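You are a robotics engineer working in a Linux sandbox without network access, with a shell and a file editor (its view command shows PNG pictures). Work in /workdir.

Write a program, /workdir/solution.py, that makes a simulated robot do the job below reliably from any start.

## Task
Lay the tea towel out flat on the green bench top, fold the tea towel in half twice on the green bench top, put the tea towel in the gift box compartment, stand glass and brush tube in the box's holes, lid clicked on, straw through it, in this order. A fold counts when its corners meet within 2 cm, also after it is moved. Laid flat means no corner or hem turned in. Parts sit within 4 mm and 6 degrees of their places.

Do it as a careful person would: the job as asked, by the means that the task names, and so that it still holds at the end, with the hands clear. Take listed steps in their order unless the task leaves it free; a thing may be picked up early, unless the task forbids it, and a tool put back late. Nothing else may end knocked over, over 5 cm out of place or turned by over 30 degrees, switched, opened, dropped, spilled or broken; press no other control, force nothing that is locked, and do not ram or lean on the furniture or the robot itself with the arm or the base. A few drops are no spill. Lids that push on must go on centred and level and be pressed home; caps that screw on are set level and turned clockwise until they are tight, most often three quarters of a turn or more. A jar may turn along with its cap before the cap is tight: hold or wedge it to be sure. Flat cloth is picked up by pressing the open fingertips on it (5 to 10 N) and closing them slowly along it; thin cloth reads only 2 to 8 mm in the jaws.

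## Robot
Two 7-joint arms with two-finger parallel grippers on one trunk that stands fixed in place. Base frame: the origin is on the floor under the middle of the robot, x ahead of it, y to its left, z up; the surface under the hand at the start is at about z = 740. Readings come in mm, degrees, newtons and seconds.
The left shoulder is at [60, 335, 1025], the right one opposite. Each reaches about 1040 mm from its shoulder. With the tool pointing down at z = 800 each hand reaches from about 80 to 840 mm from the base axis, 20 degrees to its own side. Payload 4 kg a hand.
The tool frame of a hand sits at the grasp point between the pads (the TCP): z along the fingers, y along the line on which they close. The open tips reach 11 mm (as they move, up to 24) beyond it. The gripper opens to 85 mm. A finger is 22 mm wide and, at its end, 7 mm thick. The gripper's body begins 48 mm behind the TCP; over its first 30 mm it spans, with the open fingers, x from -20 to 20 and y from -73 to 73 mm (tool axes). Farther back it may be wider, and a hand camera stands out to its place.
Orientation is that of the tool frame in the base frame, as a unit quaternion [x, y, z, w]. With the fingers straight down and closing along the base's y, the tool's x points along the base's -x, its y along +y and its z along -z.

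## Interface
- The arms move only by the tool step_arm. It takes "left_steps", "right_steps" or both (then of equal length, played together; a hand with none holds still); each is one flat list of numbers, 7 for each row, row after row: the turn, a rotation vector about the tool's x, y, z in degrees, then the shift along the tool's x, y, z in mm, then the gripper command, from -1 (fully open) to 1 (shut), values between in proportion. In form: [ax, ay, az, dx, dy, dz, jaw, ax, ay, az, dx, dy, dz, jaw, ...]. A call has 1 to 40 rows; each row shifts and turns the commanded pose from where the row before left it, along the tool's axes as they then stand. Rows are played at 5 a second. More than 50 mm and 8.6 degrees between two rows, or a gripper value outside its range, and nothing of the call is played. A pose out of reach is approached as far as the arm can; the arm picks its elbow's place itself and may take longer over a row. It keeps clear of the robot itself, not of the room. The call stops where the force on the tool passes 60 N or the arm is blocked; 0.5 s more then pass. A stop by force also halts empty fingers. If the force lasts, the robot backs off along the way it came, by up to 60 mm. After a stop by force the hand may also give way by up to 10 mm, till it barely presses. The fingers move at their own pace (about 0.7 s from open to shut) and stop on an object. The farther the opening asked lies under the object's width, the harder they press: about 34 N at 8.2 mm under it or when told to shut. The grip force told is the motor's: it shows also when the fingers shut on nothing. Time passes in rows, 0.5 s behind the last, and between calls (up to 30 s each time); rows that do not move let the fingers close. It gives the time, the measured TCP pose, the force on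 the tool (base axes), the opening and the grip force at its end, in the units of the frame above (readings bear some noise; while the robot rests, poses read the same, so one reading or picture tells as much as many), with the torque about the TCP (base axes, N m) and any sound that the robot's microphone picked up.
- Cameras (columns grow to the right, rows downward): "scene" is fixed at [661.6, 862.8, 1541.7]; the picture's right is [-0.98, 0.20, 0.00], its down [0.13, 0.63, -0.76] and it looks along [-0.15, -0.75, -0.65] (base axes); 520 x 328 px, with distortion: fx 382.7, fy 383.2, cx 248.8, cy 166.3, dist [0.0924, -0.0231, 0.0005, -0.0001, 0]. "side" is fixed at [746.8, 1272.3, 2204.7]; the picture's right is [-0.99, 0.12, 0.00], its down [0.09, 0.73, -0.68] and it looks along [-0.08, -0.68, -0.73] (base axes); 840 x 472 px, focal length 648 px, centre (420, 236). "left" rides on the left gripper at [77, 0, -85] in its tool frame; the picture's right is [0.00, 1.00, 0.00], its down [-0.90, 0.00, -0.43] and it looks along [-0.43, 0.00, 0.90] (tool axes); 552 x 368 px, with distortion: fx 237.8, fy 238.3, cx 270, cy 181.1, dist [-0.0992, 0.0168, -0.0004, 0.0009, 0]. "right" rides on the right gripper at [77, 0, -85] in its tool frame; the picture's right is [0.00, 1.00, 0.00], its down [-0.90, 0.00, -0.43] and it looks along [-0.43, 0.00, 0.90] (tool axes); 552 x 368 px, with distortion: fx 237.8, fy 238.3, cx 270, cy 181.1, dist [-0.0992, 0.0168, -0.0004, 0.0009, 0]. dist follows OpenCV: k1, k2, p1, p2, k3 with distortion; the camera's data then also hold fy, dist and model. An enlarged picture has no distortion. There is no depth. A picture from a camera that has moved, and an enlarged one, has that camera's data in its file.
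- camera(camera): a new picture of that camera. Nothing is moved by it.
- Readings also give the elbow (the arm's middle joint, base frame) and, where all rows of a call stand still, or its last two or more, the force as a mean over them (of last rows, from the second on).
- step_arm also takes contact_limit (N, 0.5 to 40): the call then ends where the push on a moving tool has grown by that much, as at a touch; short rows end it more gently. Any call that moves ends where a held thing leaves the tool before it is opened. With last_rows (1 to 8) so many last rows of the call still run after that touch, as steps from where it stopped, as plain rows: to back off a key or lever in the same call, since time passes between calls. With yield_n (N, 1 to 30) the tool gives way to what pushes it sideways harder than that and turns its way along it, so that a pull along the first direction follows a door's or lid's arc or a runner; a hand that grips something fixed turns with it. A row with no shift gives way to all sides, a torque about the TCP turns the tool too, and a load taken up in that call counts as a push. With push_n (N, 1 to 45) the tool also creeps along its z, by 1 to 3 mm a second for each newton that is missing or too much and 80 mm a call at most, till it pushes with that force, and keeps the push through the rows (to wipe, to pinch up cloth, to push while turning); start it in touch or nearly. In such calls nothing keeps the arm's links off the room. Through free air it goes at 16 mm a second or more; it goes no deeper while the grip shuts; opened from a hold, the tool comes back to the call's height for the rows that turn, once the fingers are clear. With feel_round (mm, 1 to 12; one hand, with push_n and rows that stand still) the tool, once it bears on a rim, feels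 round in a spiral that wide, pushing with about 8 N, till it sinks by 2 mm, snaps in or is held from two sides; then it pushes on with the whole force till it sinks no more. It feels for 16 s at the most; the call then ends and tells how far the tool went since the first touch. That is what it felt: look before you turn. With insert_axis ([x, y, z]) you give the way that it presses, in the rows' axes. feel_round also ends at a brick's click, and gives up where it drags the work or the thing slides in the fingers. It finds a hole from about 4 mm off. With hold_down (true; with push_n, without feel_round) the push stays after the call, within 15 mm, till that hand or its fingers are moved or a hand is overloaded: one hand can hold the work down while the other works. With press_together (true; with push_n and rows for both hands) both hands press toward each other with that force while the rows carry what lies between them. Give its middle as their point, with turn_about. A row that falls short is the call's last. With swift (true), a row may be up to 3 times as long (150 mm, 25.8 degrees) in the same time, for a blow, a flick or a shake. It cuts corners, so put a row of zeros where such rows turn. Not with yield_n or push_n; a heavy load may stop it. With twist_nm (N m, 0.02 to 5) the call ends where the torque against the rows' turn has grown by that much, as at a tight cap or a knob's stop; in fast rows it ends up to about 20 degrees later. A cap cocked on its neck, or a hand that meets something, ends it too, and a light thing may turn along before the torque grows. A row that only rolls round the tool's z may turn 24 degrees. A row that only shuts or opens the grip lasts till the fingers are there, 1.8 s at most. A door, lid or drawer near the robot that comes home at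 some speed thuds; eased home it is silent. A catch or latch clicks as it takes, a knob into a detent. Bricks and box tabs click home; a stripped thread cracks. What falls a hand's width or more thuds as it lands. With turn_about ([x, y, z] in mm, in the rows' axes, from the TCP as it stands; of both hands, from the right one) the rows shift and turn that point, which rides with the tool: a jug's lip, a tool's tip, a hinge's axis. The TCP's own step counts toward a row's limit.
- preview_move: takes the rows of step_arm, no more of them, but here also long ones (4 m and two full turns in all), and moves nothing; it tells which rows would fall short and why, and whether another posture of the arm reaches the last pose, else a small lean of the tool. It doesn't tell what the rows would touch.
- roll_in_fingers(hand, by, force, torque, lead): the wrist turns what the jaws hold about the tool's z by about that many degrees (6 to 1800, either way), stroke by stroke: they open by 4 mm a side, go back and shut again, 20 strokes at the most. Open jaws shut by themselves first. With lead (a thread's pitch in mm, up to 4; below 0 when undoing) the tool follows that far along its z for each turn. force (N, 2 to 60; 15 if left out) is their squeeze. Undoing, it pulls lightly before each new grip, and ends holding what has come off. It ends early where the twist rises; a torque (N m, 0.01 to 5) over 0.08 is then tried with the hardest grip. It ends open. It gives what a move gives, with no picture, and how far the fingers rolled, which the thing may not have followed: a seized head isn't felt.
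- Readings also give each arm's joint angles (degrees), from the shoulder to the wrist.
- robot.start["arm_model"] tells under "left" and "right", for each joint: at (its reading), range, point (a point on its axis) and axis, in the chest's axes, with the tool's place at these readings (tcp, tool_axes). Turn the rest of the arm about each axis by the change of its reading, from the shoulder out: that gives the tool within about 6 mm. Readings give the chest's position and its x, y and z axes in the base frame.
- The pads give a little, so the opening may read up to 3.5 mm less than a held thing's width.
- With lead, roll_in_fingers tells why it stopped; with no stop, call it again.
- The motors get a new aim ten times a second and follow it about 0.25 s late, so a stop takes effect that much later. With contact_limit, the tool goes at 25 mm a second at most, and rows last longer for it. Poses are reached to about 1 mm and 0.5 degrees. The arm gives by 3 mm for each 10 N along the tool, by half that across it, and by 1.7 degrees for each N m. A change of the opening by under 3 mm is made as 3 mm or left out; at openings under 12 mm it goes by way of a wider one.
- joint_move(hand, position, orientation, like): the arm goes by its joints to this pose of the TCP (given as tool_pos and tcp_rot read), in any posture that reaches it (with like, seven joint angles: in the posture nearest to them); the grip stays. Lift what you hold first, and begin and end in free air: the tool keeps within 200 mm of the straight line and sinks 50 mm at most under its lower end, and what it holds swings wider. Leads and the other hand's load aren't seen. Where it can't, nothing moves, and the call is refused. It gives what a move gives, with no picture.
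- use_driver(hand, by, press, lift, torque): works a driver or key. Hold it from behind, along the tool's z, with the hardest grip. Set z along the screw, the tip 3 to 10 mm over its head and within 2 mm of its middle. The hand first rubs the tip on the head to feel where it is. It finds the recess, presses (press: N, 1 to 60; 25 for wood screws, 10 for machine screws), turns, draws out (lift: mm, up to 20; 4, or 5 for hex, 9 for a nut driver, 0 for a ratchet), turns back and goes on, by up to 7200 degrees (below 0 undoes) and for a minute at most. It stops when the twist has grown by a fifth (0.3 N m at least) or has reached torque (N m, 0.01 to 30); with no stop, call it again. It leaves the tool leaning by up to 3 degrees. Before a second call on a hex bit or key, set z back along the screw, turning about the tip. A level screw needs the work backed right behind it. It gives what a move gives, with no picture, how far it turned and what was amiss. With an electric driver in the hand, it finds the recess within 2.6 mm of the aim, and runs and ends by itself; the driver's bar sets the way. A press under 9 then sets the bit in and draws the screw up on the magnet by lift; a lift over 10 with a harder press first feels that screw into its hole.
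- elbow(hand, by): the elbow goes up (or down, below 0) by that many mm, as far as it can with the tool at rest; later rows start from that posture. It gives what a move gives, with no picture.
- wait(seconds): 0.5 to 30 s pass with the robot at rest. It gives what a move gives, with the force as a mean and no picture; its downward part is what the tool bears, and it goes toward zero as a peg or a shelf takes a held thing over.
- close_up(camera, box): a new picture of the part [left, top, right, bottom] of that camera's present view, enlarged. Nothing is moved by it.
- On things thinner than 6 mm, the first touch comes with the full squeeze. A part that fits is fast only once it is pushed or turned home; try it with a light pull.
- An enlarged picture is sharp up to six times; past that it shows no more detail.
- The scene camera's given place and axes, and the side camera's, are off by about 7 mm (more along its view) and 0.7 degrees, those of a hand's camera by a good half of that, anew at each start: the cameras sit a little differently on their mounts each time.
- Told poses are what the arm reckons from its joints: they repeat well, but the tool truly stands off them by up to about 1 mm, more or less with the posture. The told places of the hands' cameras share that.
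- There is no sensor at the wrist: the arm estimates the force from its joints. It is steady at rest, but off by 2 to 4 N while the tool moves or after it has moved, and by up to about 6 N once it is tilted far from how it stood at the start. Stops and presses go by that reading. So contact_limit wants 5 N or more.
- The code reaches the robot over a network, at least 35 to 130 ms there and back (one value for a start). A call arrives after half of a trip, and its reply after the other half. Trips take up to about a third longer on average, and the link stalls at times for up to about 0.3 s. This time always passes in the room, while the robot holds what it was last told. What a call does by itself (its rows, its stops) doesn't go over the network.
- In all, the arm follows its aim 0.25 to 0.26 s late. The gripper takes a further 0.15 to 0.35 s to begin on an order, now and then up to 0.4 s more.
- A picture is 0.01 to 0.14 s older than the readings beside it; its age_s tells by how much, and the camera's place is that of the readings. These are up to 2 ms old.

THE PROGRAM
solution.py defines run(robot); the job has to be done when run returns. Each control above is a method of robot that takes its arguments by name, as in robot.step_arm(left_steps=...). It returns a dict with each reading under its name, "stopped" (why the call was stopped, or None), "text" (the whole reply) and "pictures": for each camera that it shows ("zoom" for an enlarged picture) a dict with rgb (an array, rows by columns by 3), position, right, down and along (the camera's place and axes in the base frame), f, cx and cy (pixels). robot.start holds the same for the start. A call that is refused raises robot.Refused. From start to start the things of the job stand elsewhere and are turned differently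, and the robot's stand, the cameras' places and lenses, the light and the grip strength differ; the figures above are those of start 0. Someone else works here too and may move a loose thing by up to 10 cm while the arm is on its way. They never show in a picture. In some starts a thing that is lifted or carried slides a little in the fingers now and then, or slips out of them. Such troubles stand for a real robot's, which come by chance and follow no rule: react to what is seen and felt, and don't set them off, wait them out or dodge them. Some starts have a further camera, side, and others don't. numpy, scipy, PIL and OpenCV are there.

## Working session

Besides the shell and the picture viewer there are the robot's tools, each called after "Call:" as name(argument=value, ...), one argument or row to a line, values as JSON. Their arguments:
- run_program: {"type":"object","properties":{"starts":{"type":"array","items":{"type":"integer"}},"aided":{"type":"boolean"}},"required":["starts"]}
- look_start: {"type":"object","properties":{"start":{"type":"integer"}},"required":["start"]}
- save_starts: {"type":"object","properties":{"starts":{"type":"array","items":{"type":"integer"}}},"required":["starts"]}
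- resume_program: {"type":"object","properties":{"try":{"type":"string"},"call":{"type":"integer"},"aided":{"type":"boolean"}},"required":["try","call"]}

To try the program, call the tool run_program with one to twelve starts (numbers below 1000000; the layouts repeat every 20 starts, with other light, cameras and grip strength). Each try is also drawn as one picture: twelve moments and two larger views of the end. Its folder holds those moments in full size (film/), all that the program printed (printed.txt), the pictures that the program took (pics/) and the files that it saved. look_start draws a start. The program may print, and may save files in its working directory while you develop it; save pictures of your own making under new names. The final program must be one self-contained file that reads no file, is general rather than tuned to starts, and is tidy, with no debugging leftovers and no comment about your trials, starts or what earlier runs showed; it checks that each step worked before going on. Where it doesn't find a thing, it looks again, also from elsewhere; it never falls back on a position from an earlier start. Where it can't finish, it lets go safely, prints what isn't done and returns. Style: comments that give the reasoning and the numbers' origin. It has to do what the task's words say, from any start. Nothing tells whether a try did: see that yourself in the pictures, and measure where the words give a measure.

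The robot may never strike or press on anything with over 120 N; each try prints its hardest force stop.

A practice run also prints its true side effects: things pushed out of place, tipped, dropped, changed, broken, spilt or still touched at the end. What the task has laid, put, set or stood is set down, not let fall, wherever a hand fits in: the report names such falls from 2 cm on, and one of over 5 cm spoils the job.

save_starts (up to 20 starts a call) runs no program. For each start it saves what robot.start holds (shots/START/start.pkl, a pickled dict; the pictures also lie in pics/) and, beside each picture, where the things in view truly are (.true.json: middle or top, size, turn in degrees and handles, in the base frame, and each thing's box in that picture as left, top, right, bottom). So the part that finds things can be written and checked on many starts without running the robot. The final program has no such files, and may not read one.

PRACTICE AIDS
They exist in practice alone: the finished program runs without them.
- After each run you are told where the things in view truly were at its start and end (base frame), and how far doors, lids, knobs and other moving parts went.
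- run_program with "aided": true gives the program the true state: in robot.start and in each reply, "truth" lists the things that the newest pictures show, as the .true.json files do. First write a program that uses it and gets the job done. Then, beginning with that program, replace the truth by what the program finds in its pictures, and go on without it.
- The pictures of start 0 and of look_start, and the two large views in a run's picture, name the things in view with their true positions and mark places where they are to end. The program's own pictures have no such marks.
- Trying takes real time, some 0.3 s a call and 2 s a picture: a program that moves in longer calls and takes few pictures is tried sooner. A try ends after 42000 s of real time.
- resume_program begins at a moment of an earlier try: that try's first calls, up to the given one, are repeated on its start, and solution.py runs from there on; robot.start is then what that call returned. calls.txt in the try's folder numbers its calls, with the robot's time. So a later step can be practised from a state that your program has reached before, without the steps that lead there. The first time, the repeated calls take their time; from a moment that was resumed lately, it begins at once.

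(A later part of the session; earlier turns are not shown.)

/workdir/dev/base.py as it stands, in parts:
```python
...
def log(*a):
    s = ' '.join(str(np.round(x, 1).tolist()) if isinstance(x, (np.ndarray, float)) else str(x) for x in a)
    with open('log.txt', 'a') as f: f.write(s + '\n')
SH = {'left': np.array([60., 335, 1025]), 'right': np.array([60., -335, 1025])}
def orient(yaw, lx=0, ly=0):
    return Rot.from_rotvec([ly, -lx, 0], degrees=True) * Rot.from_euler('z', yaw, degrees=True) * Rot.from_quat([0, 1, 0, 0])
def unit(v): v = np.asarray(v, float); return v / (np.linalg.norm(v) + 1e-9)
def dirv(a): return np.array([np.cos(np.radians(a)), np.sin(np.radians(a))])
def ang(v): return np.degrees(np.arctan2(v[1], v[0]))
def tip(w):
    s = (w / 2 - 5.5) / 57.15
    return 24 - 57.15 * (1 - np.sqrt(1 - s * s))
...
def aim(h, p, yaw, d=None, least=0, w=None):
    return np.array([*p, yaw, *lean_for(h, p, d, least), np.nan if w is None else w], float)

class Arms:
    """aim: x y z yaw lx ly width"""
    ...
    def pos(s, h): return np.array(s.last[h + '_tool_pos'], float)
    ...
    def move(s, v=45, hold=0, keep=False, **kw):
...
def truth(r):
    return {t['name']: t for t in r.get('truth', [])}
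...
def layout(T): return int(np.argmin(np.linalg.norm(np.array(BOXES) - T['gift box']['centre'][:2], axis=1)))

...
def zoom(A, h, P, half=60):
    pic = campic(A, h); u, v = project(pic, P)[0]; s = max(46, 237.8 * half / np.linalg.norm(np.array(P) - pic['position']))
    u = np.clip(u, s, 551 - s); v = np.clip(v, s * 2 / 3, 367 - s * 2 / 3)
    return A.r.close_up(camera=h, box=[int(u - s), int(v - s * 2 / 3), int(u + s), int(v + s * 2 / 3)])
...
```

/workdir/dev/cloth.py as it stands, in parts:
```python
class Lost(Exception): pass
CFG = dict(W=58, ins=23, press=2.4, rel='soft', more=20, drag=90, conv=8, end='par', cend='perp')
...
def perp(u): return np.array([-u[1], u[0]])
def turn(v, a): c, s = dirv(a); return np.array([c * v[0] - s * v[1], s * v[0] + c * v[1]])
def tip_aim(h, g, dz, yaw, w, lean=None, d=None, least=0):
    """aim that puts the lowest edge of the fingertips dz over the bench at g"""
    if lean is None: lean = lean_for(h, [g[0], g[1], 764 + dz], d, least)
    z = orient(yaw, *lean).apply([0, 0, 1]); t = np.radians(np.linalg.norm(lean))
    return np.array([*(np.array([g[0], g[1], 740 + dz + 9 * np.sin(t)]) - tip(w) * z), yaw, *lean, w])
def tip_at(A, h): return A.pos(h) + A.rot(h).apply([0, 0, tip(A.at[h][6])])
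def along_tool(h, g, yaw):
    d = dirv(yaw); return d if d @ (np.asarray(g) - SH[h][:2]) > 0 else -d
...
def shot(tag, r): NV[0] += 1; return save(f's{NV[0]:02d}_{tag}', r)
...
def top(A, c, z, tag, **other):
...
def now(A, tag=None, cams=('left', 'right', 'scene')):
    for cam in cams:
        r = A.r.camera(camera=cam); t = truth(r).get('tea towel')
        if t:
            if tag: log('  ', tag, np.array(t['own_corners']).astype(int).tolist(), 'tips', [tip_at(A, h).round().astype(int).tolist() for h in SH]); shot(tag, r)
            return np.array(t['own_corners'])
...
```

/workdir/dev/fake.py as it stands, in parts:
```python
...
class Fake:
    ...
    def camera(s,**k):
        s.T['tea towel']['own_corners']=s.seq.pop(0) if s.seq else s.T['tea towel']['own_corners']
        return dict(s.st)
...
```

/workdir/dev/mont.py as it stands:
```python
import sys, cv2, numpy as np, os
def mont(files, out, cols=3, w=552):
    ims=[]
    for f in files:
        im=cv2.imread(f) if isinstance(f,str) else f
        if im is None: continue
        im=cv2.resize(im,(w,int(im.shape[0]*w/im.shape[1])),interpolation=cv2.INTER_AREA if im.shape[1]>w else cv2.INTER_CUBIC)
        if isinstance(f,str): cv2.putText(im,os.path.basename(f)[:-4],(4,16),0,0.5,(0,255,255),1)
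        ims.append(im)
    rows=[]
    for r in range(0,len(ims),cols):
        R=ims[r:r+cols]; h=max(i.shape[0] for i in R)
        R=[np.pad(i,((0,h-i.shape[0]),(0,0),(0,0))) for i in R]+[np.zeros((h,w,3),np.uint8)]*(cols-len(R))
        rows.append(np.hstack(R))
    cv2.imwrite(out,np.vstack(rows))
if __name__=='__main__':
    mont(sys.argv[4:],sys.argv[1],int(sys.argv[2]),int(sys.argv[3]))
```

```bash
cd /workdir; cat > dev/clamp.py <<'E'
def near_yaw(a, y): return y + (a - y + 90) % 180 - 90
ALL = [(0, 1), (0, 2), (0, 3), (1, 2), (1, 3), (2, 3)]
def report(tag, c, pairs, b):
    log(tag, 'gaps along/across', [turn((c[i] - c[j])[:2], -b).round().astype(int).tolist() for i, j in pairs], 'max', int(max(np.linalg.norm(c[i] - c[j]) for i, j in pairs)))
def slide(A, path, dz, v=14, W=85, tag='slide'):
    """press the open fingertips down at path[0] = (x, y, yaw) and wipe along the path"""
    T = lambda p, z: tip_aim('left', p[:2], z, p[2], W, d=along_tool('left', p[:2], p[2]))
    A.move(v=[45, 30], keep=True, left=[T(path[0], 60), T(path[0], 16)])
    A.move(v=6, keep=True, left=T(path[0], dz)); f = A.last['left_wrist_force']
    P = []
    for p, q in zip(path, path[1:]):
        p, q = np.array(p), np.array(q); n = int(np.ceil(max(np.linalg.norm((q - p)[:2]) / v, abs(q[2] - p[2]) / 5)))
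        P += [T(p + (q - p) * i / n, dz) for i in range(1, n + 1)]
    A.move(keep=True, hold=1, left=P); log(tag, 'F', f, A.last['left_wrist_force'])
    A.move(v=[8, 40], left=[T(path[-1], 14), T(path[-1], 70)])
def pad_aim(P, yaw, lean, w, wj=None):
    """aim that puts the tip of the lower pad at P"""
    R = orient(yaw, *lean); z, n = R.apply([0, 0, 1]), R.apply([0, 1, 0]); n = n * np.sign(n[2])
    return np.array([*(np.array(P, float) - tip(w) * z + w / 2 * n), yaw, *lean, w if wj is None else wj])
def clamp(A, y, tag, tilt=57, W=70):
    at = lambda dx, dz, w, wj=None, t=tilt: pad_aim([XE + dx, y, 740 + dz], 270, [t, 0], w, wj)
    A.move(left=[at(-60, 70, W, t=30), at(-65, -10, W), at(-60, -42, W)], keep=True); look(A, tag + '_before', [XE - 10, y, 735])
    A.move(v=14, keep=True, left=[at(-6, -42, W)]); look(A, tag + '_under', [XE - 10, y, 735])
    ws = np.linspace(W, 0, 7)
    A.move(v=11, keep=True, left=[at(-6, -2, W)] + [at(-6, -2, w) for w in ws[1:]] + [at(-6, 0, 0), at(-6, 2, 0), at(-6, 4, 0)])
    r = A.last; log('CLAMP', tag, 'w', r['left_gripper_width'], r['left_grasp_force'], 'F', r['left_wrist_force'], 'q', [int(x) for x in r['left_joint angles']])
    return look(A, tag + '_shut', [XE - 10, y, 735])
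def look(A, tag, P=None, half=90):
    r = zoom(A, 'left', tip_at(A, 'left') if P is None else P, half); shot(tag, r); t = truth(r).get('tea towel')
    c = np.array(t['own_corners']) if t else now(A)
    log('  ', tag, c.astype(int).tolist(), 'tip', tip_at(A, 'left'))
    return c
def held(g, z, tilt, u, yaw):
    """closed fingertips at g, z over the bench, pointing along u by tilt"""
    lean = tilt * np.asarray(u, float)
    return tip_aim('left', g, z, yaw, 0, lean)
def go(A, aims, v, **k):
    for i in range(3):
        r = A.move(v=v, left=aims, keep=True, **k)
        if not r['stopped']: return
        aims = np.atleast_2d(aims); j = int(np.argmin(np.linalg.norm(aims[:, :3] - A.pos('left'), axis=1))); aims = aims[j:]
    raise Lost('stopped')
def arc(f, keys, n=3):
    keys = np.array(keys, float); out = []
    for p, q in zip(keys, keys[1:]): out += [f(*(p + (q - p) * i / n)) for i in range(1, n + 1)]
    return out
def unclamp(A, back):
    a = A.at['left']; R = orient(*a[3:6]); z = R.apply([0, 0, 1]); P = tip_at(A, 'left'); u = -unit(z[:2])
    at = lambda d, up, w, wj=None: pad_aim(P + [*(d * u), up], a[3], a[4:6], w, wj)
    A.move(v=10, keep=True, left=[at(0, 2, 0, 24), at(1, 2, 24), at(3, 2, 24), at(10, 3, 24), at(back, 12, 24)])
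    A.move(v=35, left=[at(back + 10, 45, 24), at(back + 10, 110, 24)])
E
cat > dev/exp9a.py <<'E'
def run(robot):
    try: work(robot)
    except Lost as e: log('LOST', e)
    except Exception:
        import traceback; log('LOST crash', traceback.format_exc())
def ends(c):
    o = np.argsort(np.linalg.norm(c - c[0], axis=1)); a, b = o[:2], o[2:]
    return (a, b) if c[a, 1].mean() - c[a, 0].mean() > c[b, 1].mean() - c[b, 0].mean() else (b, a)
def work(robot):
    global XE
    A = Arms(robot); r = robot.camera(camera='left'); T = truth(r); T.update(truth(robot.camera(camera='side'))); L = layout(T); XE = T['green bench top']['top'][0] - 400
    A.at['left'][3] = 180
    CFG.update(how={6: 'conv', 2: 'S', 12: 'conv'}[L], over={6: 32, 2: 32, 12: 38}[L], off={6: 60, 2: 72, 12: 50}[L])
    c = np.array(T['tea towel']['own_corners']); nr, fr = ends(c); Y = 620; wide = 140; over = CFG['over']
    frame = lambda c: (c[nr, :2].mean(0), c[fr, :2].mean(0), unit(c[nr, :2].mean(0) - c[fr, :2].mean(0)))
    pn, pf, u = frame(c); m = (pn + pf) / 2 + perp(u) * wide / 2; b = ang(u) % 360
    slide(A, [[*m, b + 90], [XE + 260, Y, 270]], 0.5, tag='turn')
    c = top(A, [XE + 270, Y], 1130, 'turned'); report('TURNED', c, [nr, fr], 180)
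    pn, pf, u = frame(c); g = pn - 80 * u + perp(u) * wide / 2; b = ang(u) % 360
    slide(A, [[*g, b], [XE + 80 - over, g[1], 180]], 0.5, tag='pull')
    c = top(A, [XE + 200, Y], 1130, 'pulled'); report('PULLED', c, [nr, fr], 180)
    y = c[nr, 1].mean() - CFG['off']; c = clamp(A, y, 'k1'); d_in = over - 6
    H = lambda x, z, t: held([XE + x, y], z, t, [1, 0], 270)
    if CFG['how'] == 'conv':
        go(A, arc(H, [(-6, 8, 57), (-50, 70, 52), (-110, 115, 45), (-50, 185, 20), (40, 185, 0), (130, 130, -25), (190, 60, -38)]), 30); sg = -1
    else:
        go(A, arc(H, [(-6, 8, 57), (-20, 200, 30), (40, 440, 0)]), 40, hold=4); now(A, 'S_hang', ('side', 'left'))
        go(A, arc(H, [(40, 440, 0), (45, 405, 0), (310, 175, -10), (200, 140, 20), (120, 60, 38)]), 28); sg = 1
    c = look(A, 'f2_near', half=170); pf = c[fr, :2].mean(0); g = pf + [sg * d_in, -CFG['off']]
    go(A, held(g, 12, 42 * sg, [1, 0], 270), 14); look(A, 'f2_over', half=130)
    unclamp(A, 35)
    m = pf + [sg * 105, -wide / 2]; c = top(A, m + [20, 0], 1040, 'fold2'); report('FOLD2', c, ALL, 180)
    p = c[:, :2].mean(0); m = p + [sg * 105, -wide / 2]
    if sg < 0:
        slide(A, [[*m, 270], [XE + 130, Y, 90]], 4, tag='turn2'); c = top(A, [XE + 150, Y], 1040, 'turned2'); report('TURNED2', c, ALL, 180)
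    p = c[:, :2].mean(0); g = p + [80, -sg * wide / 2]
    slide(A, [[*g, 180], [XE + 80 - over, g[1], 180]], 4, tag='pull2'); c = top(A, [XE + 120, Y], 1040, 'pulled2'); report('PULLED2', c, ALL, 180)
    y = c[:, 1].mean() - sg * 50; c = clamp(A, y, 'k2'); report('CLAMPED2', c, ALL, 180)
    K = T['gift box compartment']; C = np.array(K['top'][:2]); u = dirv(K['yaw'] + 90); u = u * np.sign(u @ (C - [60, 335]))
    yaw = 270 + ang(u); free = 217 - d_in; Cc = C + sg * perp(u) * 22
    go(A, arc(H, [(-6, 8, 57), (-10, 120, 35), (60, 290, 10)]), 40, right=aim('right', [400, -330, 1050], -135, w=85))
    B = lambda s, z, t: held(Cc + s * u, z, t, u, yaw); end = 140 - 8 - free
    go(A, [B(175, free + 85, 15), B(175, free + 20, 15)], 40, hold=3); now(A, 'c_hang', ('side', 'left'))
    go(A, arc(B, [(175, free + 20, 15), (115, free + 15, 15), (end + free * .55, free * .55, 25), (end + 25, 38, 38), (end, 20, 38)]), 22); look(A, 'c_laid', half=130)
    unclamp(A, 22)
    c = top(A, C, 1060, 'box'); report('BOX', c, ALL, ang(u))
E
cat dev/base.py dev/cloth.py dev/clamp.py dev/exp9a.py > solution.py
cat > dev/dry9.py <<'E'
import sys; sys.path.insert(0,'/workdir/dev')
from fake import *
import os; os.chdir('/tmp')
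import solution as S_
f=Fake(int(sys.argv[1])); S_.save=lambda n,r:r; f.seq=[]
f.st['pictures']={'zoom':{'rgb':None}}
def strip(x0,x1,y): return [[x0,y,742],[x0,y,744],[x1,y,742],[x1,y,744]]
f.T['tea towel']['own_corners']=[[467, 730, 741], [466, 721, 744], [488, 290, 746], [484, 296, 743]]
def setc(tag):
    conv=S_.CFG['how']=='conv'
    c={'turned':strip(272,707,690),'pulled':strip(198,633,690),'f2_near':strip(400,484,690) if conv else strip(350,280,690),'fold2':strip(484,484,690) if conv else strip(280,280,690),'turned2':strip(255,255,550),'pulled2':strip(198,198,550 if conv else 690)}.get(tag)
    if c: f.T['tea towel']['own_corners']=c
rt,rl=S_.top,S_.look
S_.top=lambda A,c,z,tag,**o:(setc(tag),print(tag),rt(A,c,z,tag,**o))[2]
S_.look=lambda A,tag,*a,**k:(setc(tag),print(tag),rl(A,tag,*a,**k))[2]
if os.path.exists('log.txt'): os.remove('log.txt')
S_.run(f); print(open('log.txt').read())
E
python3 dev/dry9.py 6 | cut -c1-200 | grep -v towel; python3 dev/dry9.py 2 | grep -E "unreach|LOST|Error|^[a-z0-9_]*$"|tr '\n' ' '
```

```text
turned
pulled
k1_before
k1_under
k1_shut
f2_near
f2_over
unreachable left [510. 630. 894.] 9.0 [-19.  70.  24.  28.   0. 117. -54.]
fold2
turned2
pulled2
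k2_before
k2_under
k2_shut
c_laid
box
  SHORT left 770.3 , 0.0, 0.0] | right_moment: [0.0, 0.0, 0.0] | right_gripper_width: 85.0 | right_grasp_force: 0.1 | right_joint angles: [-12.7, 29.4, -48.8, 77.8, 21.9, 82.4, 144.8] | right_elbow: [
turn F [0.0, 0.0, 0.0] [0.0, 0.0, 0.0]
turned t 40.2 real 1
TURNED gaps along/across [[0, 0], [0, 0]] max 2
pull F [0.0, 0.0, 0.0] [0.0, 0.0, 0.0]
pulled t 48.8 real 1
PULLED gaps along/across [[0, 0], [0, 0]] max 2
   k1_before [[198, 690, 742], [198, 690, 744], [633, 690, 742], [633, 690, 744]] tip [189.1, 630.0, 727.3]
   k1_under [[198, 690, 742], [198, 690, 744], [633, 690, 742], [633, 690, 744]] tip [243.1, 630.0, 727.3]
CLAMP k1 w 3 0.0 F [0.0, 0.0, 0.0] q [-99, 60, 15, 128, -77, 68, 102]
   k1_shut [[198, 690, 742], [198, 690, 744], [633, 690, 742], [633, 690, 744]] tip [224.0, 630.0, 744.0]
   f2_near [[400, 690, 742], [400, 690, 744], [484, 690, 742], [484, 690, 744]] tip [420.1, 630.0, 805.5]
   f2_over [[400, 690, 742], [400, 690, 744], [484, 690, 742], [484, 690, 744]] tip [458.0, 630.0, 758.0]
fold2 t 72.4 real 1
FOLD2 gaps along/across [[0, 0], [0, 0], [0, 0], [0, 0], [0, 0], [0, 0]] max 2
turn2 F [0.0, 0.0, 0.0] [0.0, 0.0, 0.0]
turned2 t 89.2 real 2
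TURNED2 gaps along/across [[0, 0], [0, 0], [0, 0], [0, 0], [0, 0], [0, 0]] max 2
pull2 F [0.0, 0.0, 0.0] [0.0, 0.0, 0.0]
pulled2 t 96.2 real 2
PULLED2 gaps along/across [[0, 0], [0, 0], [0, 0], [0, 0], [0, 0], [0, 0]] max 2
   k2_before [[198, 550, 742], [198, 550, 744], [198, 550, 742], [198, 550, 744]] tip [189.1, 600.0, 727.3]
   k2_under [[198, 550, 742], [198, 550, 744], [198, 550, 742], [198, 550, 744]] tip [243.1, 600.0, 727.3]
CLAMP k2 w 3 0.0 F [0.0, 0.0, 0.0] q [-124, 62, -13, 132, -70, 40, 100]
   k2_shut [[198, 550, 742], [198, 550, 744], [198, 550, 742], [198, 550, 744]] tip [224.0, 600.0, 744.0]
CLAMPED2 gaps along/across [[0, 0], [0, 0], [0, 0], [0, 0], [0, 0], [0, 0]] max 2
   c_hang [[198, 550, 742], [198, 550, 744], [198, 550, 742], [198, 550, 744]] tips [[748, 65, 953], [400, -330, 1040]]
   c_laid [[198, 550, 742], [198, 550, 744], [198, 550, 742], [198, 550, 744]] tip [537.6, -37.6, 765.5]
box t 126.6 real 2
BOX gaps along/across [[0, 0], [0, 0], [0, 0], [0, 0], [0, 0], [0, 0]] max 2

turned pulled k1_before k1_under k1_shut f2_near f2_over fold2 pulled2 k2_before k2_under k2_shut unreachable left [ 757.   24. 1042.] 11.0 [ 21.  65. -45.   2.  39.  97. -69.] unreachable left [780.  -6. 976.] 14.0 [ 22.  71. -46.   2.  40.  90. -68.] unreachable left [780.  -6. 976.] 14.0 [ 22.  71. -47.   2.  41.  90. -68.] c_laid box  
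```

```bash
cd /workdir; python3 - <<'E'
import re
s=open('dev/clamp.py').read()
s=s.replace("""    lean = tilt * np.asarray(u, float)
""","""    lean = tilt * np.asarray(u, float)
    for k in range(50):
        a = tip_aim('left', g, z, yaw, 0, lean)
        if np.linalg.norm(a[:3] - 309.5 * orient(*a[3:6]).apply([0, 0, 1]) - SH['left']) < 712: break
        lean = lean + unit(np.asarray(g) - SH['left'][:2])
""")
open('dev/clamp.py','w').write(s)
s=open('dev/exp9a.py').read()
s=s.replace("T.update(truth(robot.camera(camera='side')))","T.update(truth(robot.camera(camera='scene'))); T.update(truth(robot.camera(camera='right')))").replace("('side', 'left')","('scene', 'left')")
s=s.replace("XE = T['green bench top']['top'][0] - 400","XE = 230.")
open('dev/exp9a.py','w').write(s)
E
cat dev/base.py dev/cloth.py dev/clamp.py dev/exp9a.py > solution.py; python3 dev/dry9.py 2 | grep -E "unreach|LOST|Error|^[a-z0-9_]*$"|tr '\n' ' '; sed -n 37,39p runs/011_start6/calls.txt; sed -n 46,48p runs/011_start2/calls.txt; sed -n 36,38p runs/011_start12/calls.txt; for s in 6 2 12; do grep -c "gift box" shots/$s/pics/000_scene.true.json; done
```

```text
turned pulled k1_before k1_under k1_shut f2_near f2_over fold2 pulled2 k2_before k2_under k2_shut c_laid box  37 83.2 s step_arm
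38 86.3 s step_arm
39 86.4 s close_up
46 103.5 s step_arm
47 106.6 s step_arm
48 106.7 s close_up
36 82.5 s step_arm
37 85.0 s step_arm
38 85.0 s close_up
1
1
1
```

Call:
resume_program(
  try="011_start6",
  call=38,
  aided=true,
)

```text
start 6: the program ran to its end; ended at 125 s after 23 calls; force stops 0; side effects: gift towel is still touched; picture: runs/012_start6/film.png
truly, at the start (base frame, mm): tea towel middle [412.0, 457.0, 762.0], its own corners [[502.0, 554.0, 743.0], [498.0, 468.0, 741.0], [312.0, 367.0, 741.0], [459.0, 485.0, 771.0]], 22% lying open; green bench top top [630.0, 280.0, 740.0], turned 90.0 degrees; gift box compartment top [581.0, 8.0, 744.0], turned -64.0 degrees; gift box middle [565.0, 40.0, 760.0], turned -64.0 degrees; gift glass middle [302.0, -25.0, 801.0], turned 91.0 degrees; short steel straw middle [303.0, -95.0, 822.0], turned 91.0 degrees; green brush tube middle [303.0, -151.0, 801.0], turned 91.0 degrees; dark gift lid middle [301.0, 57.0, 753.0], turned 91.0 degrees; narrow parts tray middle [302.0, -43.0, 754.0], turned -89.0 degrees
truly, at the end (base frame, mm): tea towel middle [362.0, 632.0, 761.0], its own corners [[428.0, 711.0, 844.0], [459.0, 711.0, 828.0], [448.0, 671.0, 747.0], [443.0, 666.0, 743.0]], 24% lying open; green bench top top [630.0, 280.0, 740.0], turned 90.0 degrees; gift box compartment top [581.0, 8.0, 744.0], turned -64.0 degrees; gift box middle [565.0, 40.0, 760.0], turned -64.0 degrees; gift glass middle [302.0, -25.0, 801.0], turned 91.0 degrees; short steel straw middle [303.0, -95.0, 822.0], turned 91.0 degrees; green brush tube middle [303.0, -151.0, 801.0], turned 91.0 degrees; dark gift lid middle [301.0, 57.0, 753.0], turned 91.0 degrees; narrow parts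 tray middle [302.0, -43.0, 754.0], turned -89.0 degrees
```

```bash
ls /workdir/runs | tail -4
```

```text
011_start7
011_start8
011_start9
012_start6
```

```bash
cd /workdir; cut -c1-260 runs/012_start6/log.txt; ls runs/012_start6
```

```text
turn F [-0.6, -0.8, 4.6] [-1.1, -4.1, 4.4]
turned t 99.1 real 698
   towel [[352, 752, 741], [358, 746, 744], [712, 659, 746], [706, 655, 743]] open 0.47 top 773.0 sides [9, 364, 7, 367] diag 371 359
TURNED gaps along/across [[6, -6], [6, 4]] max 9
pull F [-0.5, -1.0, 6.9] [3.6, -0.7, 3.2]
pulled t 108.8 real 751
   towel [[208, 732, 716], [207, 727, 726], [616, 647, 746], [611, 643, 743]] open 0.48 top 764.0 sides [11, 417, 7, 413] diag 417 412
PULLED gaps along/across [[-1, -5], [5, 4]] max 11
   k1_before [[208, 732, 716], [207, 727, 726], [616, 647, 746], [611, 643, 743]] tip [191.2, 670.6, 725.7]
   k1_under [[213, 732, 714], [209, 727, 724], [616, 647, 746], [611, 643, 743]] tip [245.2, 669.6, 726.6]
CLAMP k1 w 3.1 36.2 F [-2.2, -0.6, 3.4] q [-129, 65, -28, 120, -52, 34, 73]
   k1_shut [[188, 711, 744], [190, 715, 764], [606, 649, 746], [601, 645, 743]] tip [225.5, 670.6, 744.6]
LOST crash Traceback (most recent call last):
  File "solution.py", line 319, in run
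    try: work(robot)
         ~~~~^^^^^^^
  File "solution.py", line 346, in work
    c = look(A, 'f2_near', half=170); pf = c[fr, :2].mean(0); g = pf + [sg * d_in, -CFG['off']]
  File "solution.py", line 291, in look
    r = zoom(A, 'left', tip_at(A, 'left') if P is None else P, half); shot(tag, r); t = truth(r).get('tea towel')
  File "solution.py", line 112, in zoom
    return A.r.close_up(camera=h, box=[int(u - s), int(v - s * 2 / 3), int(u + s), int(v + s * 2 / 3)])
           ~~~~~~~~~~~~^^^^^^^^^^^^^^^^^^^^^^^^^^^^^^^^^^^^^^^^^^^^^^^^^^^^^^^^^^^^^^^^^^^^^^^^^^^^^^^^
           ~~~~~~~~~~~~^^
Refused: -55 is not a number from 0 to 552

calls.txt
film
film.png
log.txt
pics
printed.txt
s01_turned.jpg
s01_turned.json
s02_pulled.jpg
s02_pulled.json
s03_k1_before.jpg
s04_k1_under.jpg
s05_k1_shut.jpg
solution.py
```

```bash
cd /workdir; python3 dev/mont.py v/m.png 3 552 runs/012_start6/s0*.jpg
```

```text
(no output)
```

View /workdir/v/m.png

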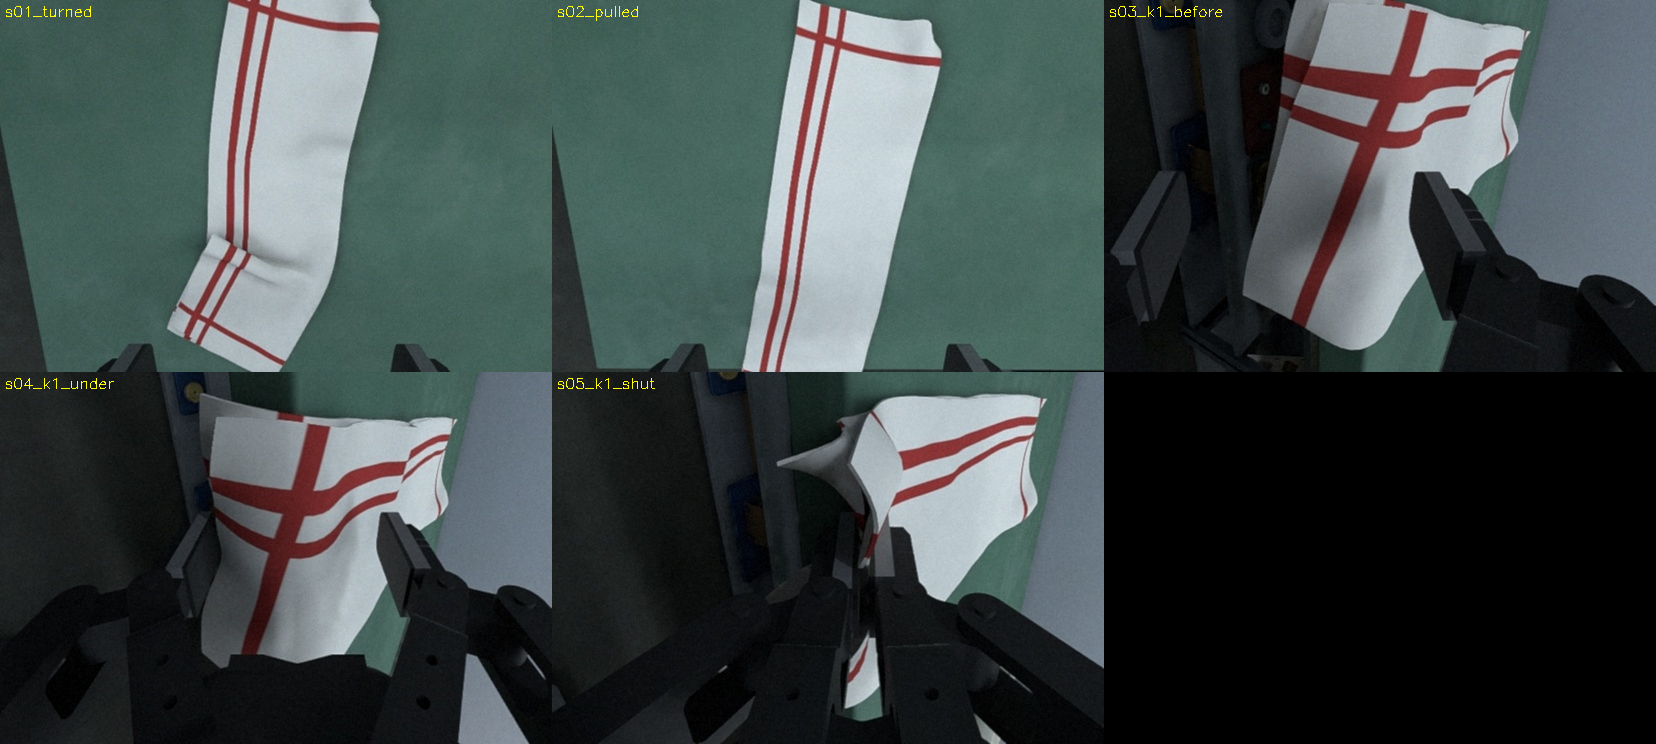

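View /workdir/runs/012_start6/film.png

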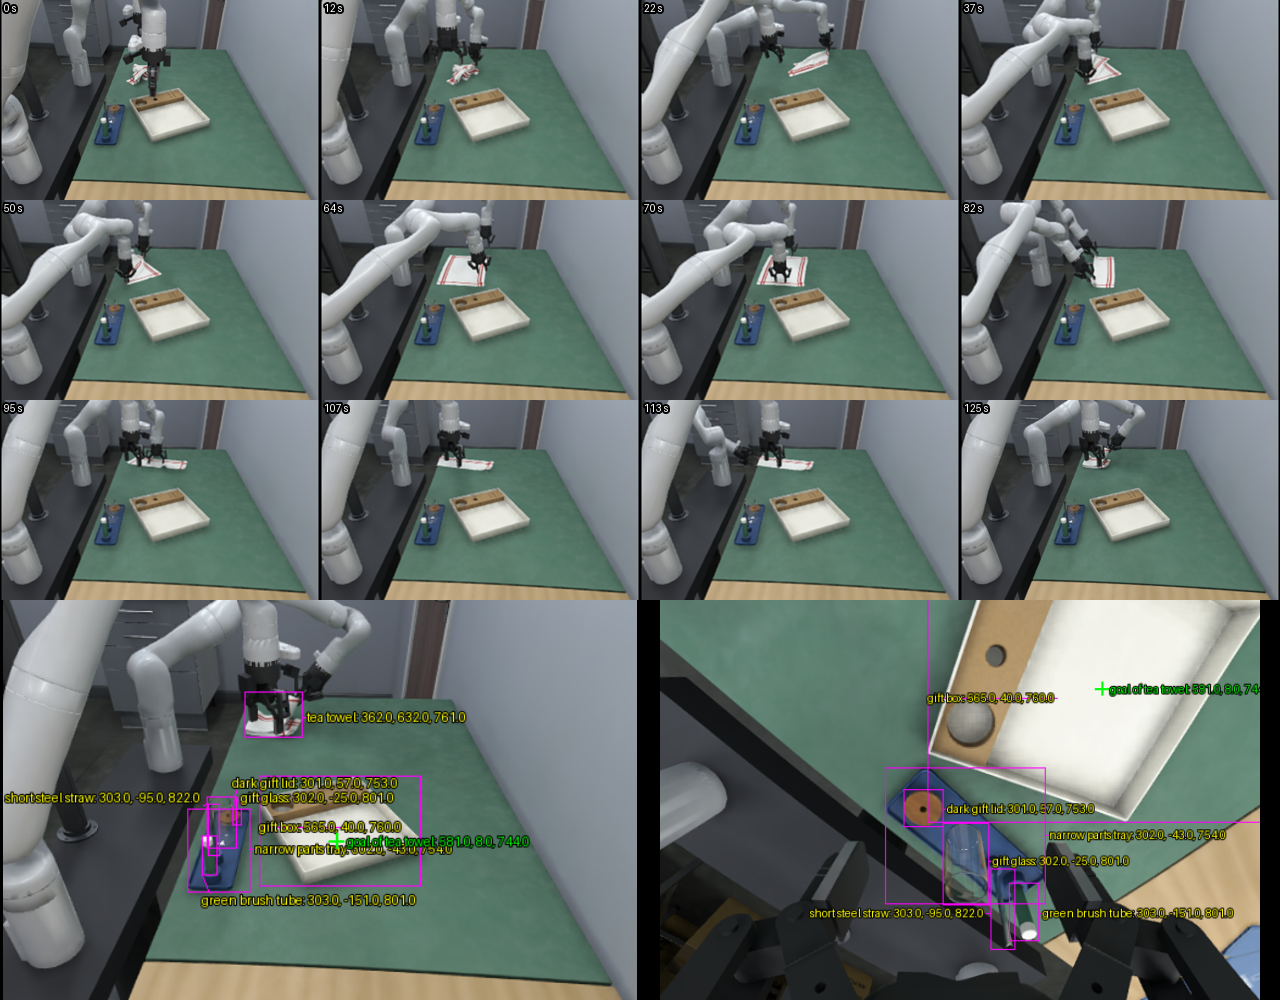

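```bash
cd /workdir; python3 - <<'E'
s=open('dev/base.py').read()
s=s.replace("s = max(46, 237.8 * half / np.linalg.norm(np.array(P) - pic['position']))","s = min(270, max(46, 237.8 * half / np.linalg.norm(np.array(P) - pic['position'])))")
open('dev/base.py','w').write(s)
s=open('dev/clamp.py').read()
s=s.replace("def clamp(A, y, tag, tilt=57, W=70):\n    at = lambda dx, dz, w, wj=None, t=tilt: pad_aim([XE + dx, y, 740 + dz], 270, [t, 0], w, wj)",
"def clamp(A, y, tag, b=0, tilt=57, W=70):\n    at = lambda dx, dz, w, wj=None, t=tilt: pad_aim([*([XE - 11 * abs(np.sin(np.radians(b))), y] + dx * dirv(b)), 740 + dz], 270 + b, t * dirv(b), w, wj)")
open('dev/clamp.py','w').write(s)
s=open('dev/exp9a.py').read()
a=s.index("    pn, pf, u = frame(c); m = (pn"); b=s.index("    m = pf + [sg * 105")
s=s[:a]+'''    pn, pf, u = frame(c); m = pn * .62 + pf * .38 + perp(u) * wide / 2; b = ang(u) % 360
    slide(A, [[*m, b + 90], [XE + 215, Y, 270 + (180 - b) * .15]], 0.5, tag='turn')
    c = top(A, [XE + 270, Y], 1200, 'turned'); report('TURNED', c, [nr, fr], 180)
    pn, pf, u = frame(c); g = pn - 80 * u + perp(u) * wide / 2; b = ang(u) % 360
    slide(A, [[*g, b], [XE + 80 - over, pf[1] - wide / 2 + 10, 180]], 0.5, tag='pull')
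    c = top(A, [XE + 180, Y], 1200, 'pulled'); report('PULLED', c, [nr, fr], 180)
    pn, pf, u = frame(c); b = ang(-u); u = -u; g0 = pn - CFG['off'] * perp(u); g0 = g0 + u * (XE - g0[0]) / u[0]
    c = clamp(A, g0[1], 'k1', b); d_in = over - 6
    H = lambda x, z, t: held(g0 + x * u, z, t, u, 270 + b)
    if CFG['how'] == 'conv':
        go(A, arc(H, [(-6, 8, 57), (-50, 70, 52), (-110, 115, 45), (-50, 185, 20), (40, 185, 0), (130, 130, -25), (190, 60, -38)]), 30); sg = -1
    else:
        go(A, arc(H, [(-6, 8, 57), (-20, 200, 30), (40, 440, 0)]), 40, hold=4); now(A, 'S_hang', ('scene', 'left'))
        go(A, arc(H, [(40, 440, 0), (45, 405, 0), (310, 175, -10), (200, 140, 20), (120, 60, 38)]), 28); sg = 1
    c = look(A, 'f2_near', half=170); pf = c[fr, :2].mean(0); g = pf + sg * d_in * u - CFG['off'] * perp(u)
    go(A, held(g, 12, 42 * sg, u, 270 + b), 14); look(A, 'f2_over', half=130)
    unclamp(A, 35)
'''+s[b:]
s=s.replace("m = pf + [sg * 105, -wide / 2]; c = top(A, m + [20, 0], 1040, 'fold2'); report('FOLD2', c, ALL, 180)\n    p = c[:, :2].mean(0); m = p + [sg * 105, -wide / 2]",
"m = pf + turn([sg * 105, -wide / 2], b); c = top(A, m + [20, 0], 1040, 'fold2'); report('FOLD2', c, ALL, b)\n    p = c[:, :2].mean(0); m = p + turn([sg * 105, -wide / 2], b)")
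s=s.replace("slide(A, [[*m, 270], [XE + 130, Y, 90]], 4, tag='turn2')","slide(A, [[*m, 90 + b], [XE + 150, Y, 270]], 4, tag='turn2')")
s=s.replace("    y = c[:, 1].mean() - sg * 50; c = clamp(A, y, 'k2');","    H = lambda x, z, t: held([XE + x, y], z, t, [1, 0], 270)\n    y = c[:, 1].mean() - sg * 50; c = clamp(A, y, 'k2');")
open('dev/exp9a.py','w').write(s)
E
cat dev/base.py dev/cloth.py dev/clamp.py dev/exp9a.py > solution.py; python3 dev/dry9.py 6 | grep -E "unreach|LOST|Error|^[a-z0-9_]*$"|tr '\n' ' '
```

```text
unreachable left [ 482. -313.  810.] 19.0 [ 56.  82.  -7.   2.   7.  90. 121.] unreachable left [ 482. -313.  766.] 17.0 [ 57.  85.  10.   2. -10.  88. 121.] unreachable left [ 480. -289.  766.] 7.0 [ 56.  85.  18.   2. -18.  91. 117.] turned pulled k1_before k1_under k1_shut f2_near f2_over unreachable left [510. 630. 894.] 9.0 [-19.  70.  25.  28.  -0. 117. -54.] fold2 turned2 pulled2 k2_before k2_under k2_shut c_laid box  
```

Call:
resume_program(
  try="011_start6",
  call=38,
  aided=true,
)

```text
start 6: the program ran to its end; ended at 191 s after 56 calls; force stops 0; side effects: none; picture: runs/013_start6/film.png
truly, at the start (base frame, mm): tea towel middle [412.0, 457.0, 762.0], its own corners [[502.0, 554.0, 743.0], [498.0, 468.0, 741.0], [312.0, 367.0, 741.0], [459.0, 485.0, 771.0]], 22% lying open; green bench top top [630.0, 280.0, 740.0], turned 90.0 degrees; gift box compartment top [581.0, 8.0, 744.0], turned -64.0 degrees; gift box middle [565.0, 40.0, 760.0], turned -64.0 degrees; gift glass middle [302.0, -25.0, 801.0], turned 91.0 degrees; short steel straw middle [303.0, -95.0, 822.0], turned 91.0 degrees; green brush tube middle [303.0, -151.0, 801.0], turned 91.0 degrees; dark gift lid middle [301.0, 57.0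, 753.0], turned 91.0 degrees; narrow parts tray middle [302.0, -43.0, 754.0], turned -89.0 degrees
truly, at the end (base frame, mm): tea towel middle [590.0, -28.0, 768.0], its own corners [[663.0, -4.0, 748.0], [684.0, -33.0, 745.0], [546.0, 42.0, 745.0], [561.0, 16.0, 745.0]], 25% lying open; green bench top top [630.0, 280.0, 740.0], turned 90.0 degrees; gift box compartment top [581.0, 8.0, 744.0], turned -64.0 degrees; gift box middle [565.0, 40.0, 760.0], turned -64.0 degrees; gift glass middle [302.0, -25.0, 801.0], turned 91.0 degrees; short steel straw middle [303.0, -95.0, 822.0], turned 91.0 degrees; green brush tube middle [303.0, -151.0, 801.0], turned 91.0 degrees; dark gift lid middle [301.0, 57.0, 753.0], turned 91.0 degrees; narrow parts tray middle [302.0, -43.0, 754.0], turned -89.0 degrees
```

```bash
cd /workdir; d=$(ls -d runs/013*); cut -c1-230 $d/log.txt; python3 dev/mont.py v/m.png 4 460 $d/s*.jpg
```

```text
turn F [-0.1, -0.5, 5.1] [-1.0, -1.8, 4.1]
turned t 99.8 real 81
   towel [[275, 673, 741], [283, 672, 744], [634, 521, 746], [626, 523, 742]] open 0.41 top 786.0 sides [8, 382, 9, 381] diag 389 373
TURNED gaps along/across [[8, -1], [8, -2]] max 9
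pull F [0.0, -1.1, 6.6] [2.7, 3.1, 5.3]
pulled t 110.2 real 132
   towel [[197, 534, 737], [204, 535, 743], [609, 590, 747], [603, 586, 742]] open 0.45 top 777.0 sides [9, 408, 8, 409] diag 415 402
PULLED gaps along/across [[7, 1], [6, 4]] max 9
  SHORT left 191.7 er_width: 84.7 | right_grasp_force: 0.1 | right_joint angles: [47.8, 34.0, -6.3, 68.0, 3.7, 77.9, -8.7] | right_elbow: [222.0, -159.9, 1374.0] | left joints allow a turn about the tool's z of: [130.0, -210.0] | 
   k1_before [[197, 534, 737], [204, 535, 743], [609, 590, 747], [603, 586, 742]] tip [242.4, 515.5, 897.9]
  SHORT left 179.2 er_width: 84.7 | right_grasp_force: 0.1 | right_joint angles: [47.8, 34.0, -6.3, 68.0, 3.7, 77.9, -8.7] | right_elbow: [222.0, -159.9, 1374.0] | left joints allow a turn about the tool's z of: [130.0, -210.0] | 
   k1_under [[197, 534, 737], [204, 535, 743], [609, 590, 747], [603, 586, 742]] tip [242.2, 515.4, 896.8]
  SHORT left 162.7 er_width: 84.7 | right_grasp_force: 0.1 | right_joint angles: [47.8, 34.0, -6.3, 68.0, 3.7, 77.9, -8.7] | right_elbow: [222.0, -159.9, 1374.0] | left joints allow a turn about the tool's z of: [130.0, -210.0] | 
CLAMP k1 w 70.3 0.0 F [1.1, 0.6, -0.7] q [-58, -2, 15, 145, -41, 34, 37]
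   k1_shut [[197, 534, 737], [204, 535, 743], [609, 590, 747], [603, 586, 742]] tip [245.4, 515.7, 889.6]
  SHORT left 215.7 er_width: 84.7 | right_grasp_force: 0.1 | right_joint angles: [47.8, 34.0, -6.3, 68.0, 3.7, 77.9, -8.7] | right_elbow: [222.0, -159.9, 1374.0] | left joints allow a turn about the tool's z of: [130.0, -210.0] | 
   f2_near [[197, 534, 737], [204, 535, 743], [609, 590, 747], [603, 586, 742]] tip [245.4, 515.7, 889.6]
   f2_over [[197, 534, 737], [204, 535, 743], [609, 590, 747], [603, 586, 742]] tip [587.6, 525.2, 756.5]
  SHORT left 95.9 per_width: 84.7 | right_grasp_force: 0.1 | right_joint angles: [47.8, 34.0, -6.3, 68.0, 3.7, 77.9, -8.7] | right_elbow: [221.8, -160.1, 1373.8] | left joints allow a turn about the tool's z of: [250.0, -90.0] | c
fold2 t 130.5 real 192
   towel [[197, 534, 737], [204, 535, 743], [609, 590, 747], [603, 586, 742]] open 0.45 top 777.0 sides [9, 408, 8, 409] diag 415 402
FOLD2 gaps along/across [[-7, 0], [-416, -2], [-409, 2], [-409, -2], [-402, 2], [6, 3]] max 415
turn2 F [-0.8, -1.1, 1.4] [-0.3, -0.9, 0.5]
turned2 t 147.2 real 293
   towel [[359, 470, 741], [361, 481, 744], [543, 749, 746], [539, 742, 742]] open 0.36 top 788.0 sides [11, 323, 9, 326] diag 334 315
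TURNED2 gaps along/across [[2, 11], [184, 279], [180, 272], [182, 268], [178, 261], [-4, -7]] max 334
pull2 F [0.8, 0.3, 1.6] [1.3, 0.0, 0.9]
pulled2 t 158.1 real 356
   towel [[300, 458, 741], [294, 466, 743], [312, 746, 742], [312, 739, 741]] open 0.29 top 795.0 sides [10, 280, 7, 281] diag 288 273
PULLED2 gaps along/across [[-6, 8], [12, 288], [12, 281], [18, 280], [18, 273], [0, -7]] max 288
   k2_before [[300, 458, 741], [293, 466, 743], [310, 748, 742], [310, 740, 741]] tip [189.3, 651.0, 726.2]
   k2_under [[300, 458, 741], [293, 466, 743], [316, 770, 744], [317, 757, 741]] tip [243.5, 651.0, 726.1]
CLAMP k2 w 5.2 23.6 F [1.4, -0.4, 3.5] q [-107, 59, 3, 124, -73, 59, 95]
   k2_shut [[299, 458, 741], [292, 465, 744], [305, 777, 742], [311, 761, 741]] tip [226.1, 651.1, 746.9]
CLAMPED2 gaps along/across [[-7, 7], [6, 319], [12, 303], [13, 312], [19, 296], [6, -16]] max 319
   c_hang [[697, 58, 791], [705, 29, 789], [676, 107, 857], [662, 75, 858]] tips [[750, 66, 957], [399, -330, 1039]]
   c_laid [[663, -5, 746], [684, -33, 745], [544, 42, 745], [561, 16, 745]] tip [539.3, -37.1, 768.7]
box t 191.3 real 684
   towel [[663, -4, 748], [684, -33, 745], [546, 42, 745], [561, 16, 745]] open 0.25 top 810.0 sides [35, 157, 30, 103] diag 125 132
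BOX gaps along/across [[-6, 35], [85, -93], [83, -63], [91, -128], [89, -98], [-2, 30]] max 157
```

View /workdir/v/m.png

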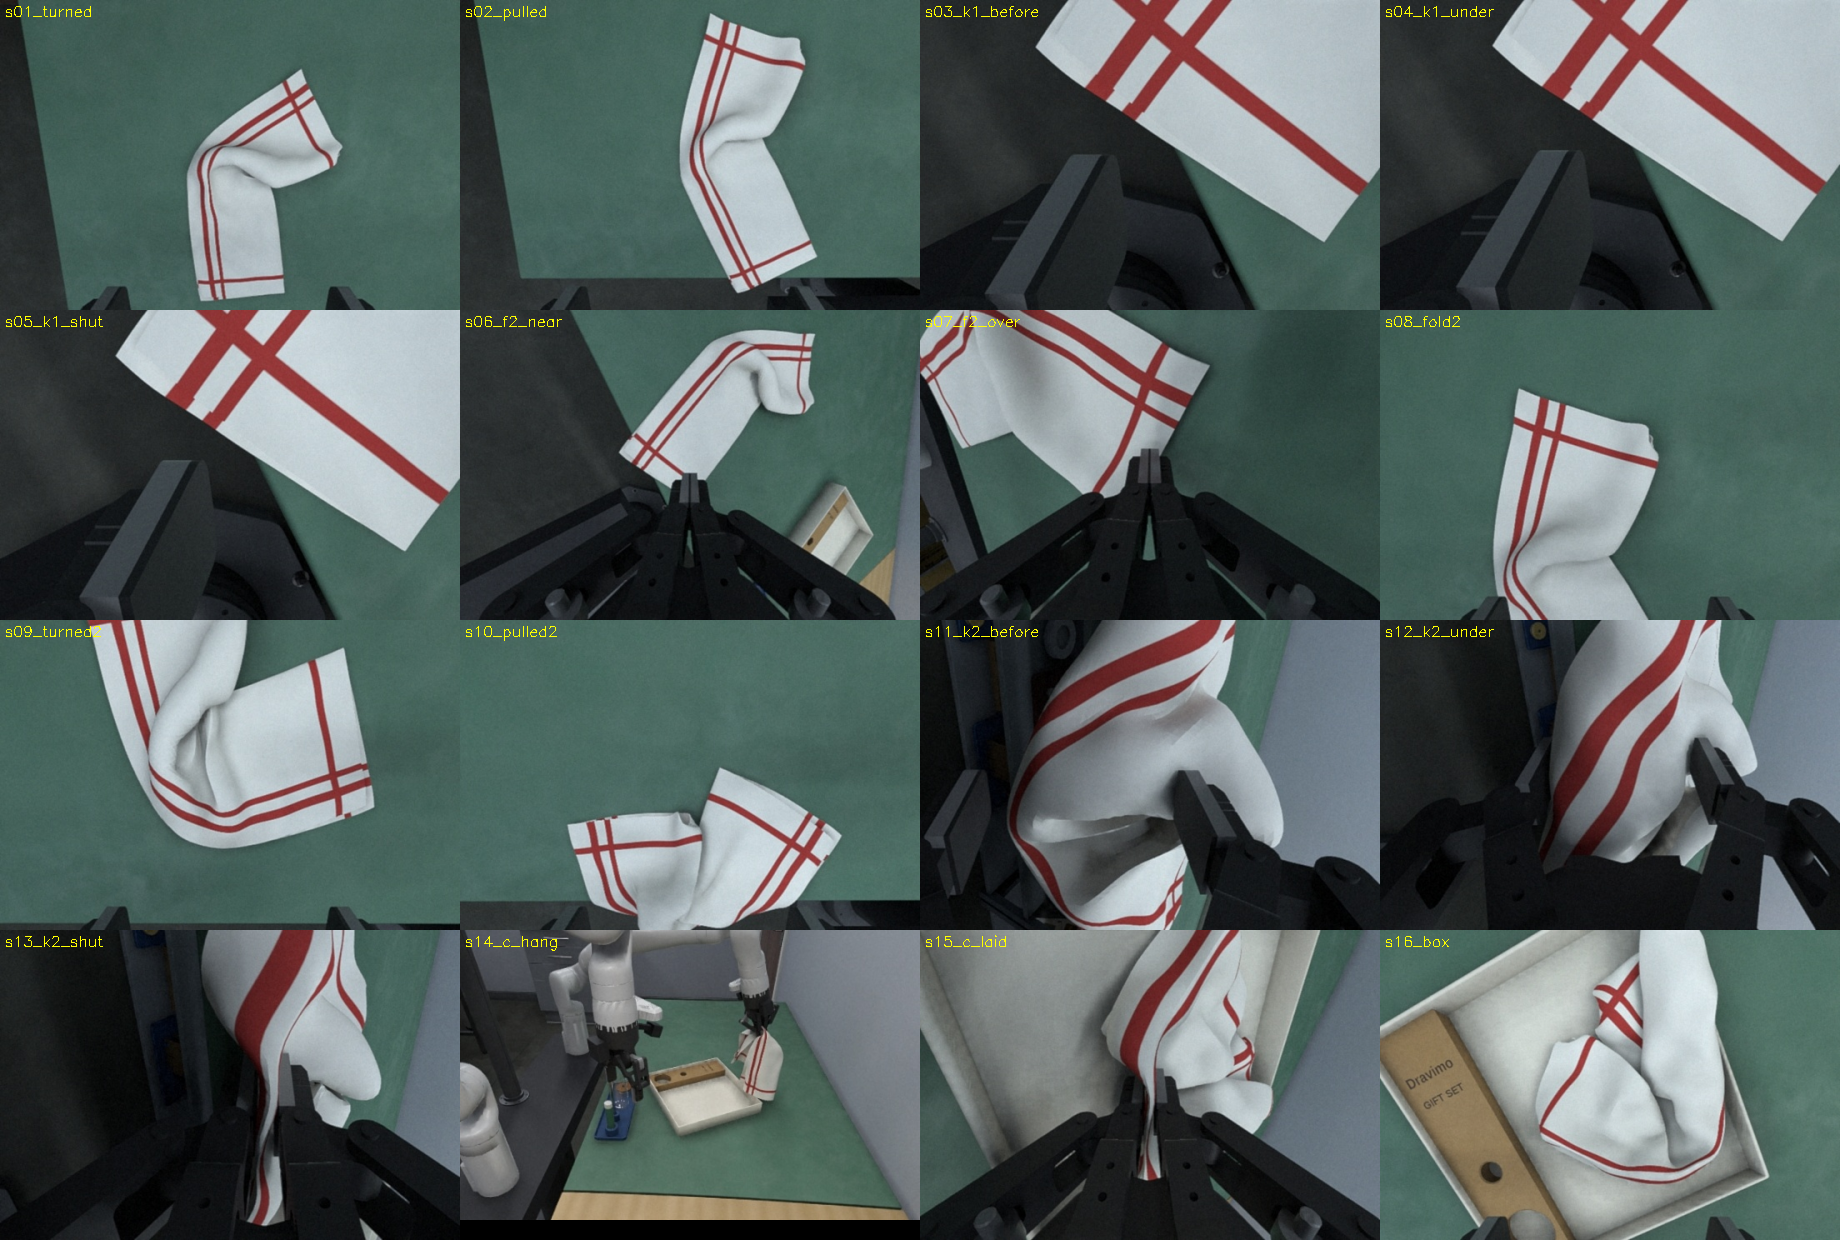

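```bash
cd /workdir; python3 - <<'E'
s=open('dev/exp9a.py').read()
s=s.replace("m = pn * .62 + pf * .38 + perp(u) * wide / 2","m = (pn + pf) / 2 + perp(u) * wide / 2").replace("[XE + 215, Y, 270 + (180 - b) * .15]","[XE + 260, Y, 270]")
s=s.replace("[XE + 80 - over, pf[1] - wide / 2 + 10, 180]","[XE + 80 - over, max(Y, g[1] * .5 + (pf[1] - wide / 2) * .5), 180]")
s=s.replace("    m = pf + turn([sg * 105, -wide / 2], b); c = top(","    A.move(left=[N, N, 930, N, 0, 0, N]); m = pf + turn([sg * 105, -wide / 2], b); c = top(")
s=s.replace("    p = c[:, :2].mean(0); m = p + turn(","    if max(np.linalg.norm(c[i] - c[j]) for i, j in ALL) > 45: return\n    p = c[:, :2].mean(0); m = p + turn(")
open('dev/exp9a.py','w').write(s)
s=open('dev/clamp.py').read()
s=s.replace("    return look(A, tag + '_shut'","    if not 1 < r['left_gripper_width'] < 20: raise Lost('clamp')\n    return look(A, tag + '_shut'")
s=s.replace("at(back + 10, 110, 24)]","at(back + 10, 70, 24)]")
open('dev/clamp.py','w').write(s)
E
cat dev/base.py dev/cloth.py dev/clamp.py dev/exp9a.py > solution.py; python3 dev/dry9.py 6 | grep -E "unreach|LOST|Error|^[a-z0-9_]*$"|tr '\n' ' '
```

```text
turned pulled k1_before k1_under k1_shut f2_near f2_over unreachable left [510. 630. 854.] 4.0 [-20.  75.  23.  25.   0. 117. -56.] fold2 turned2 pulled2 k2_before k2_under k2_shut c_laid box  
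```

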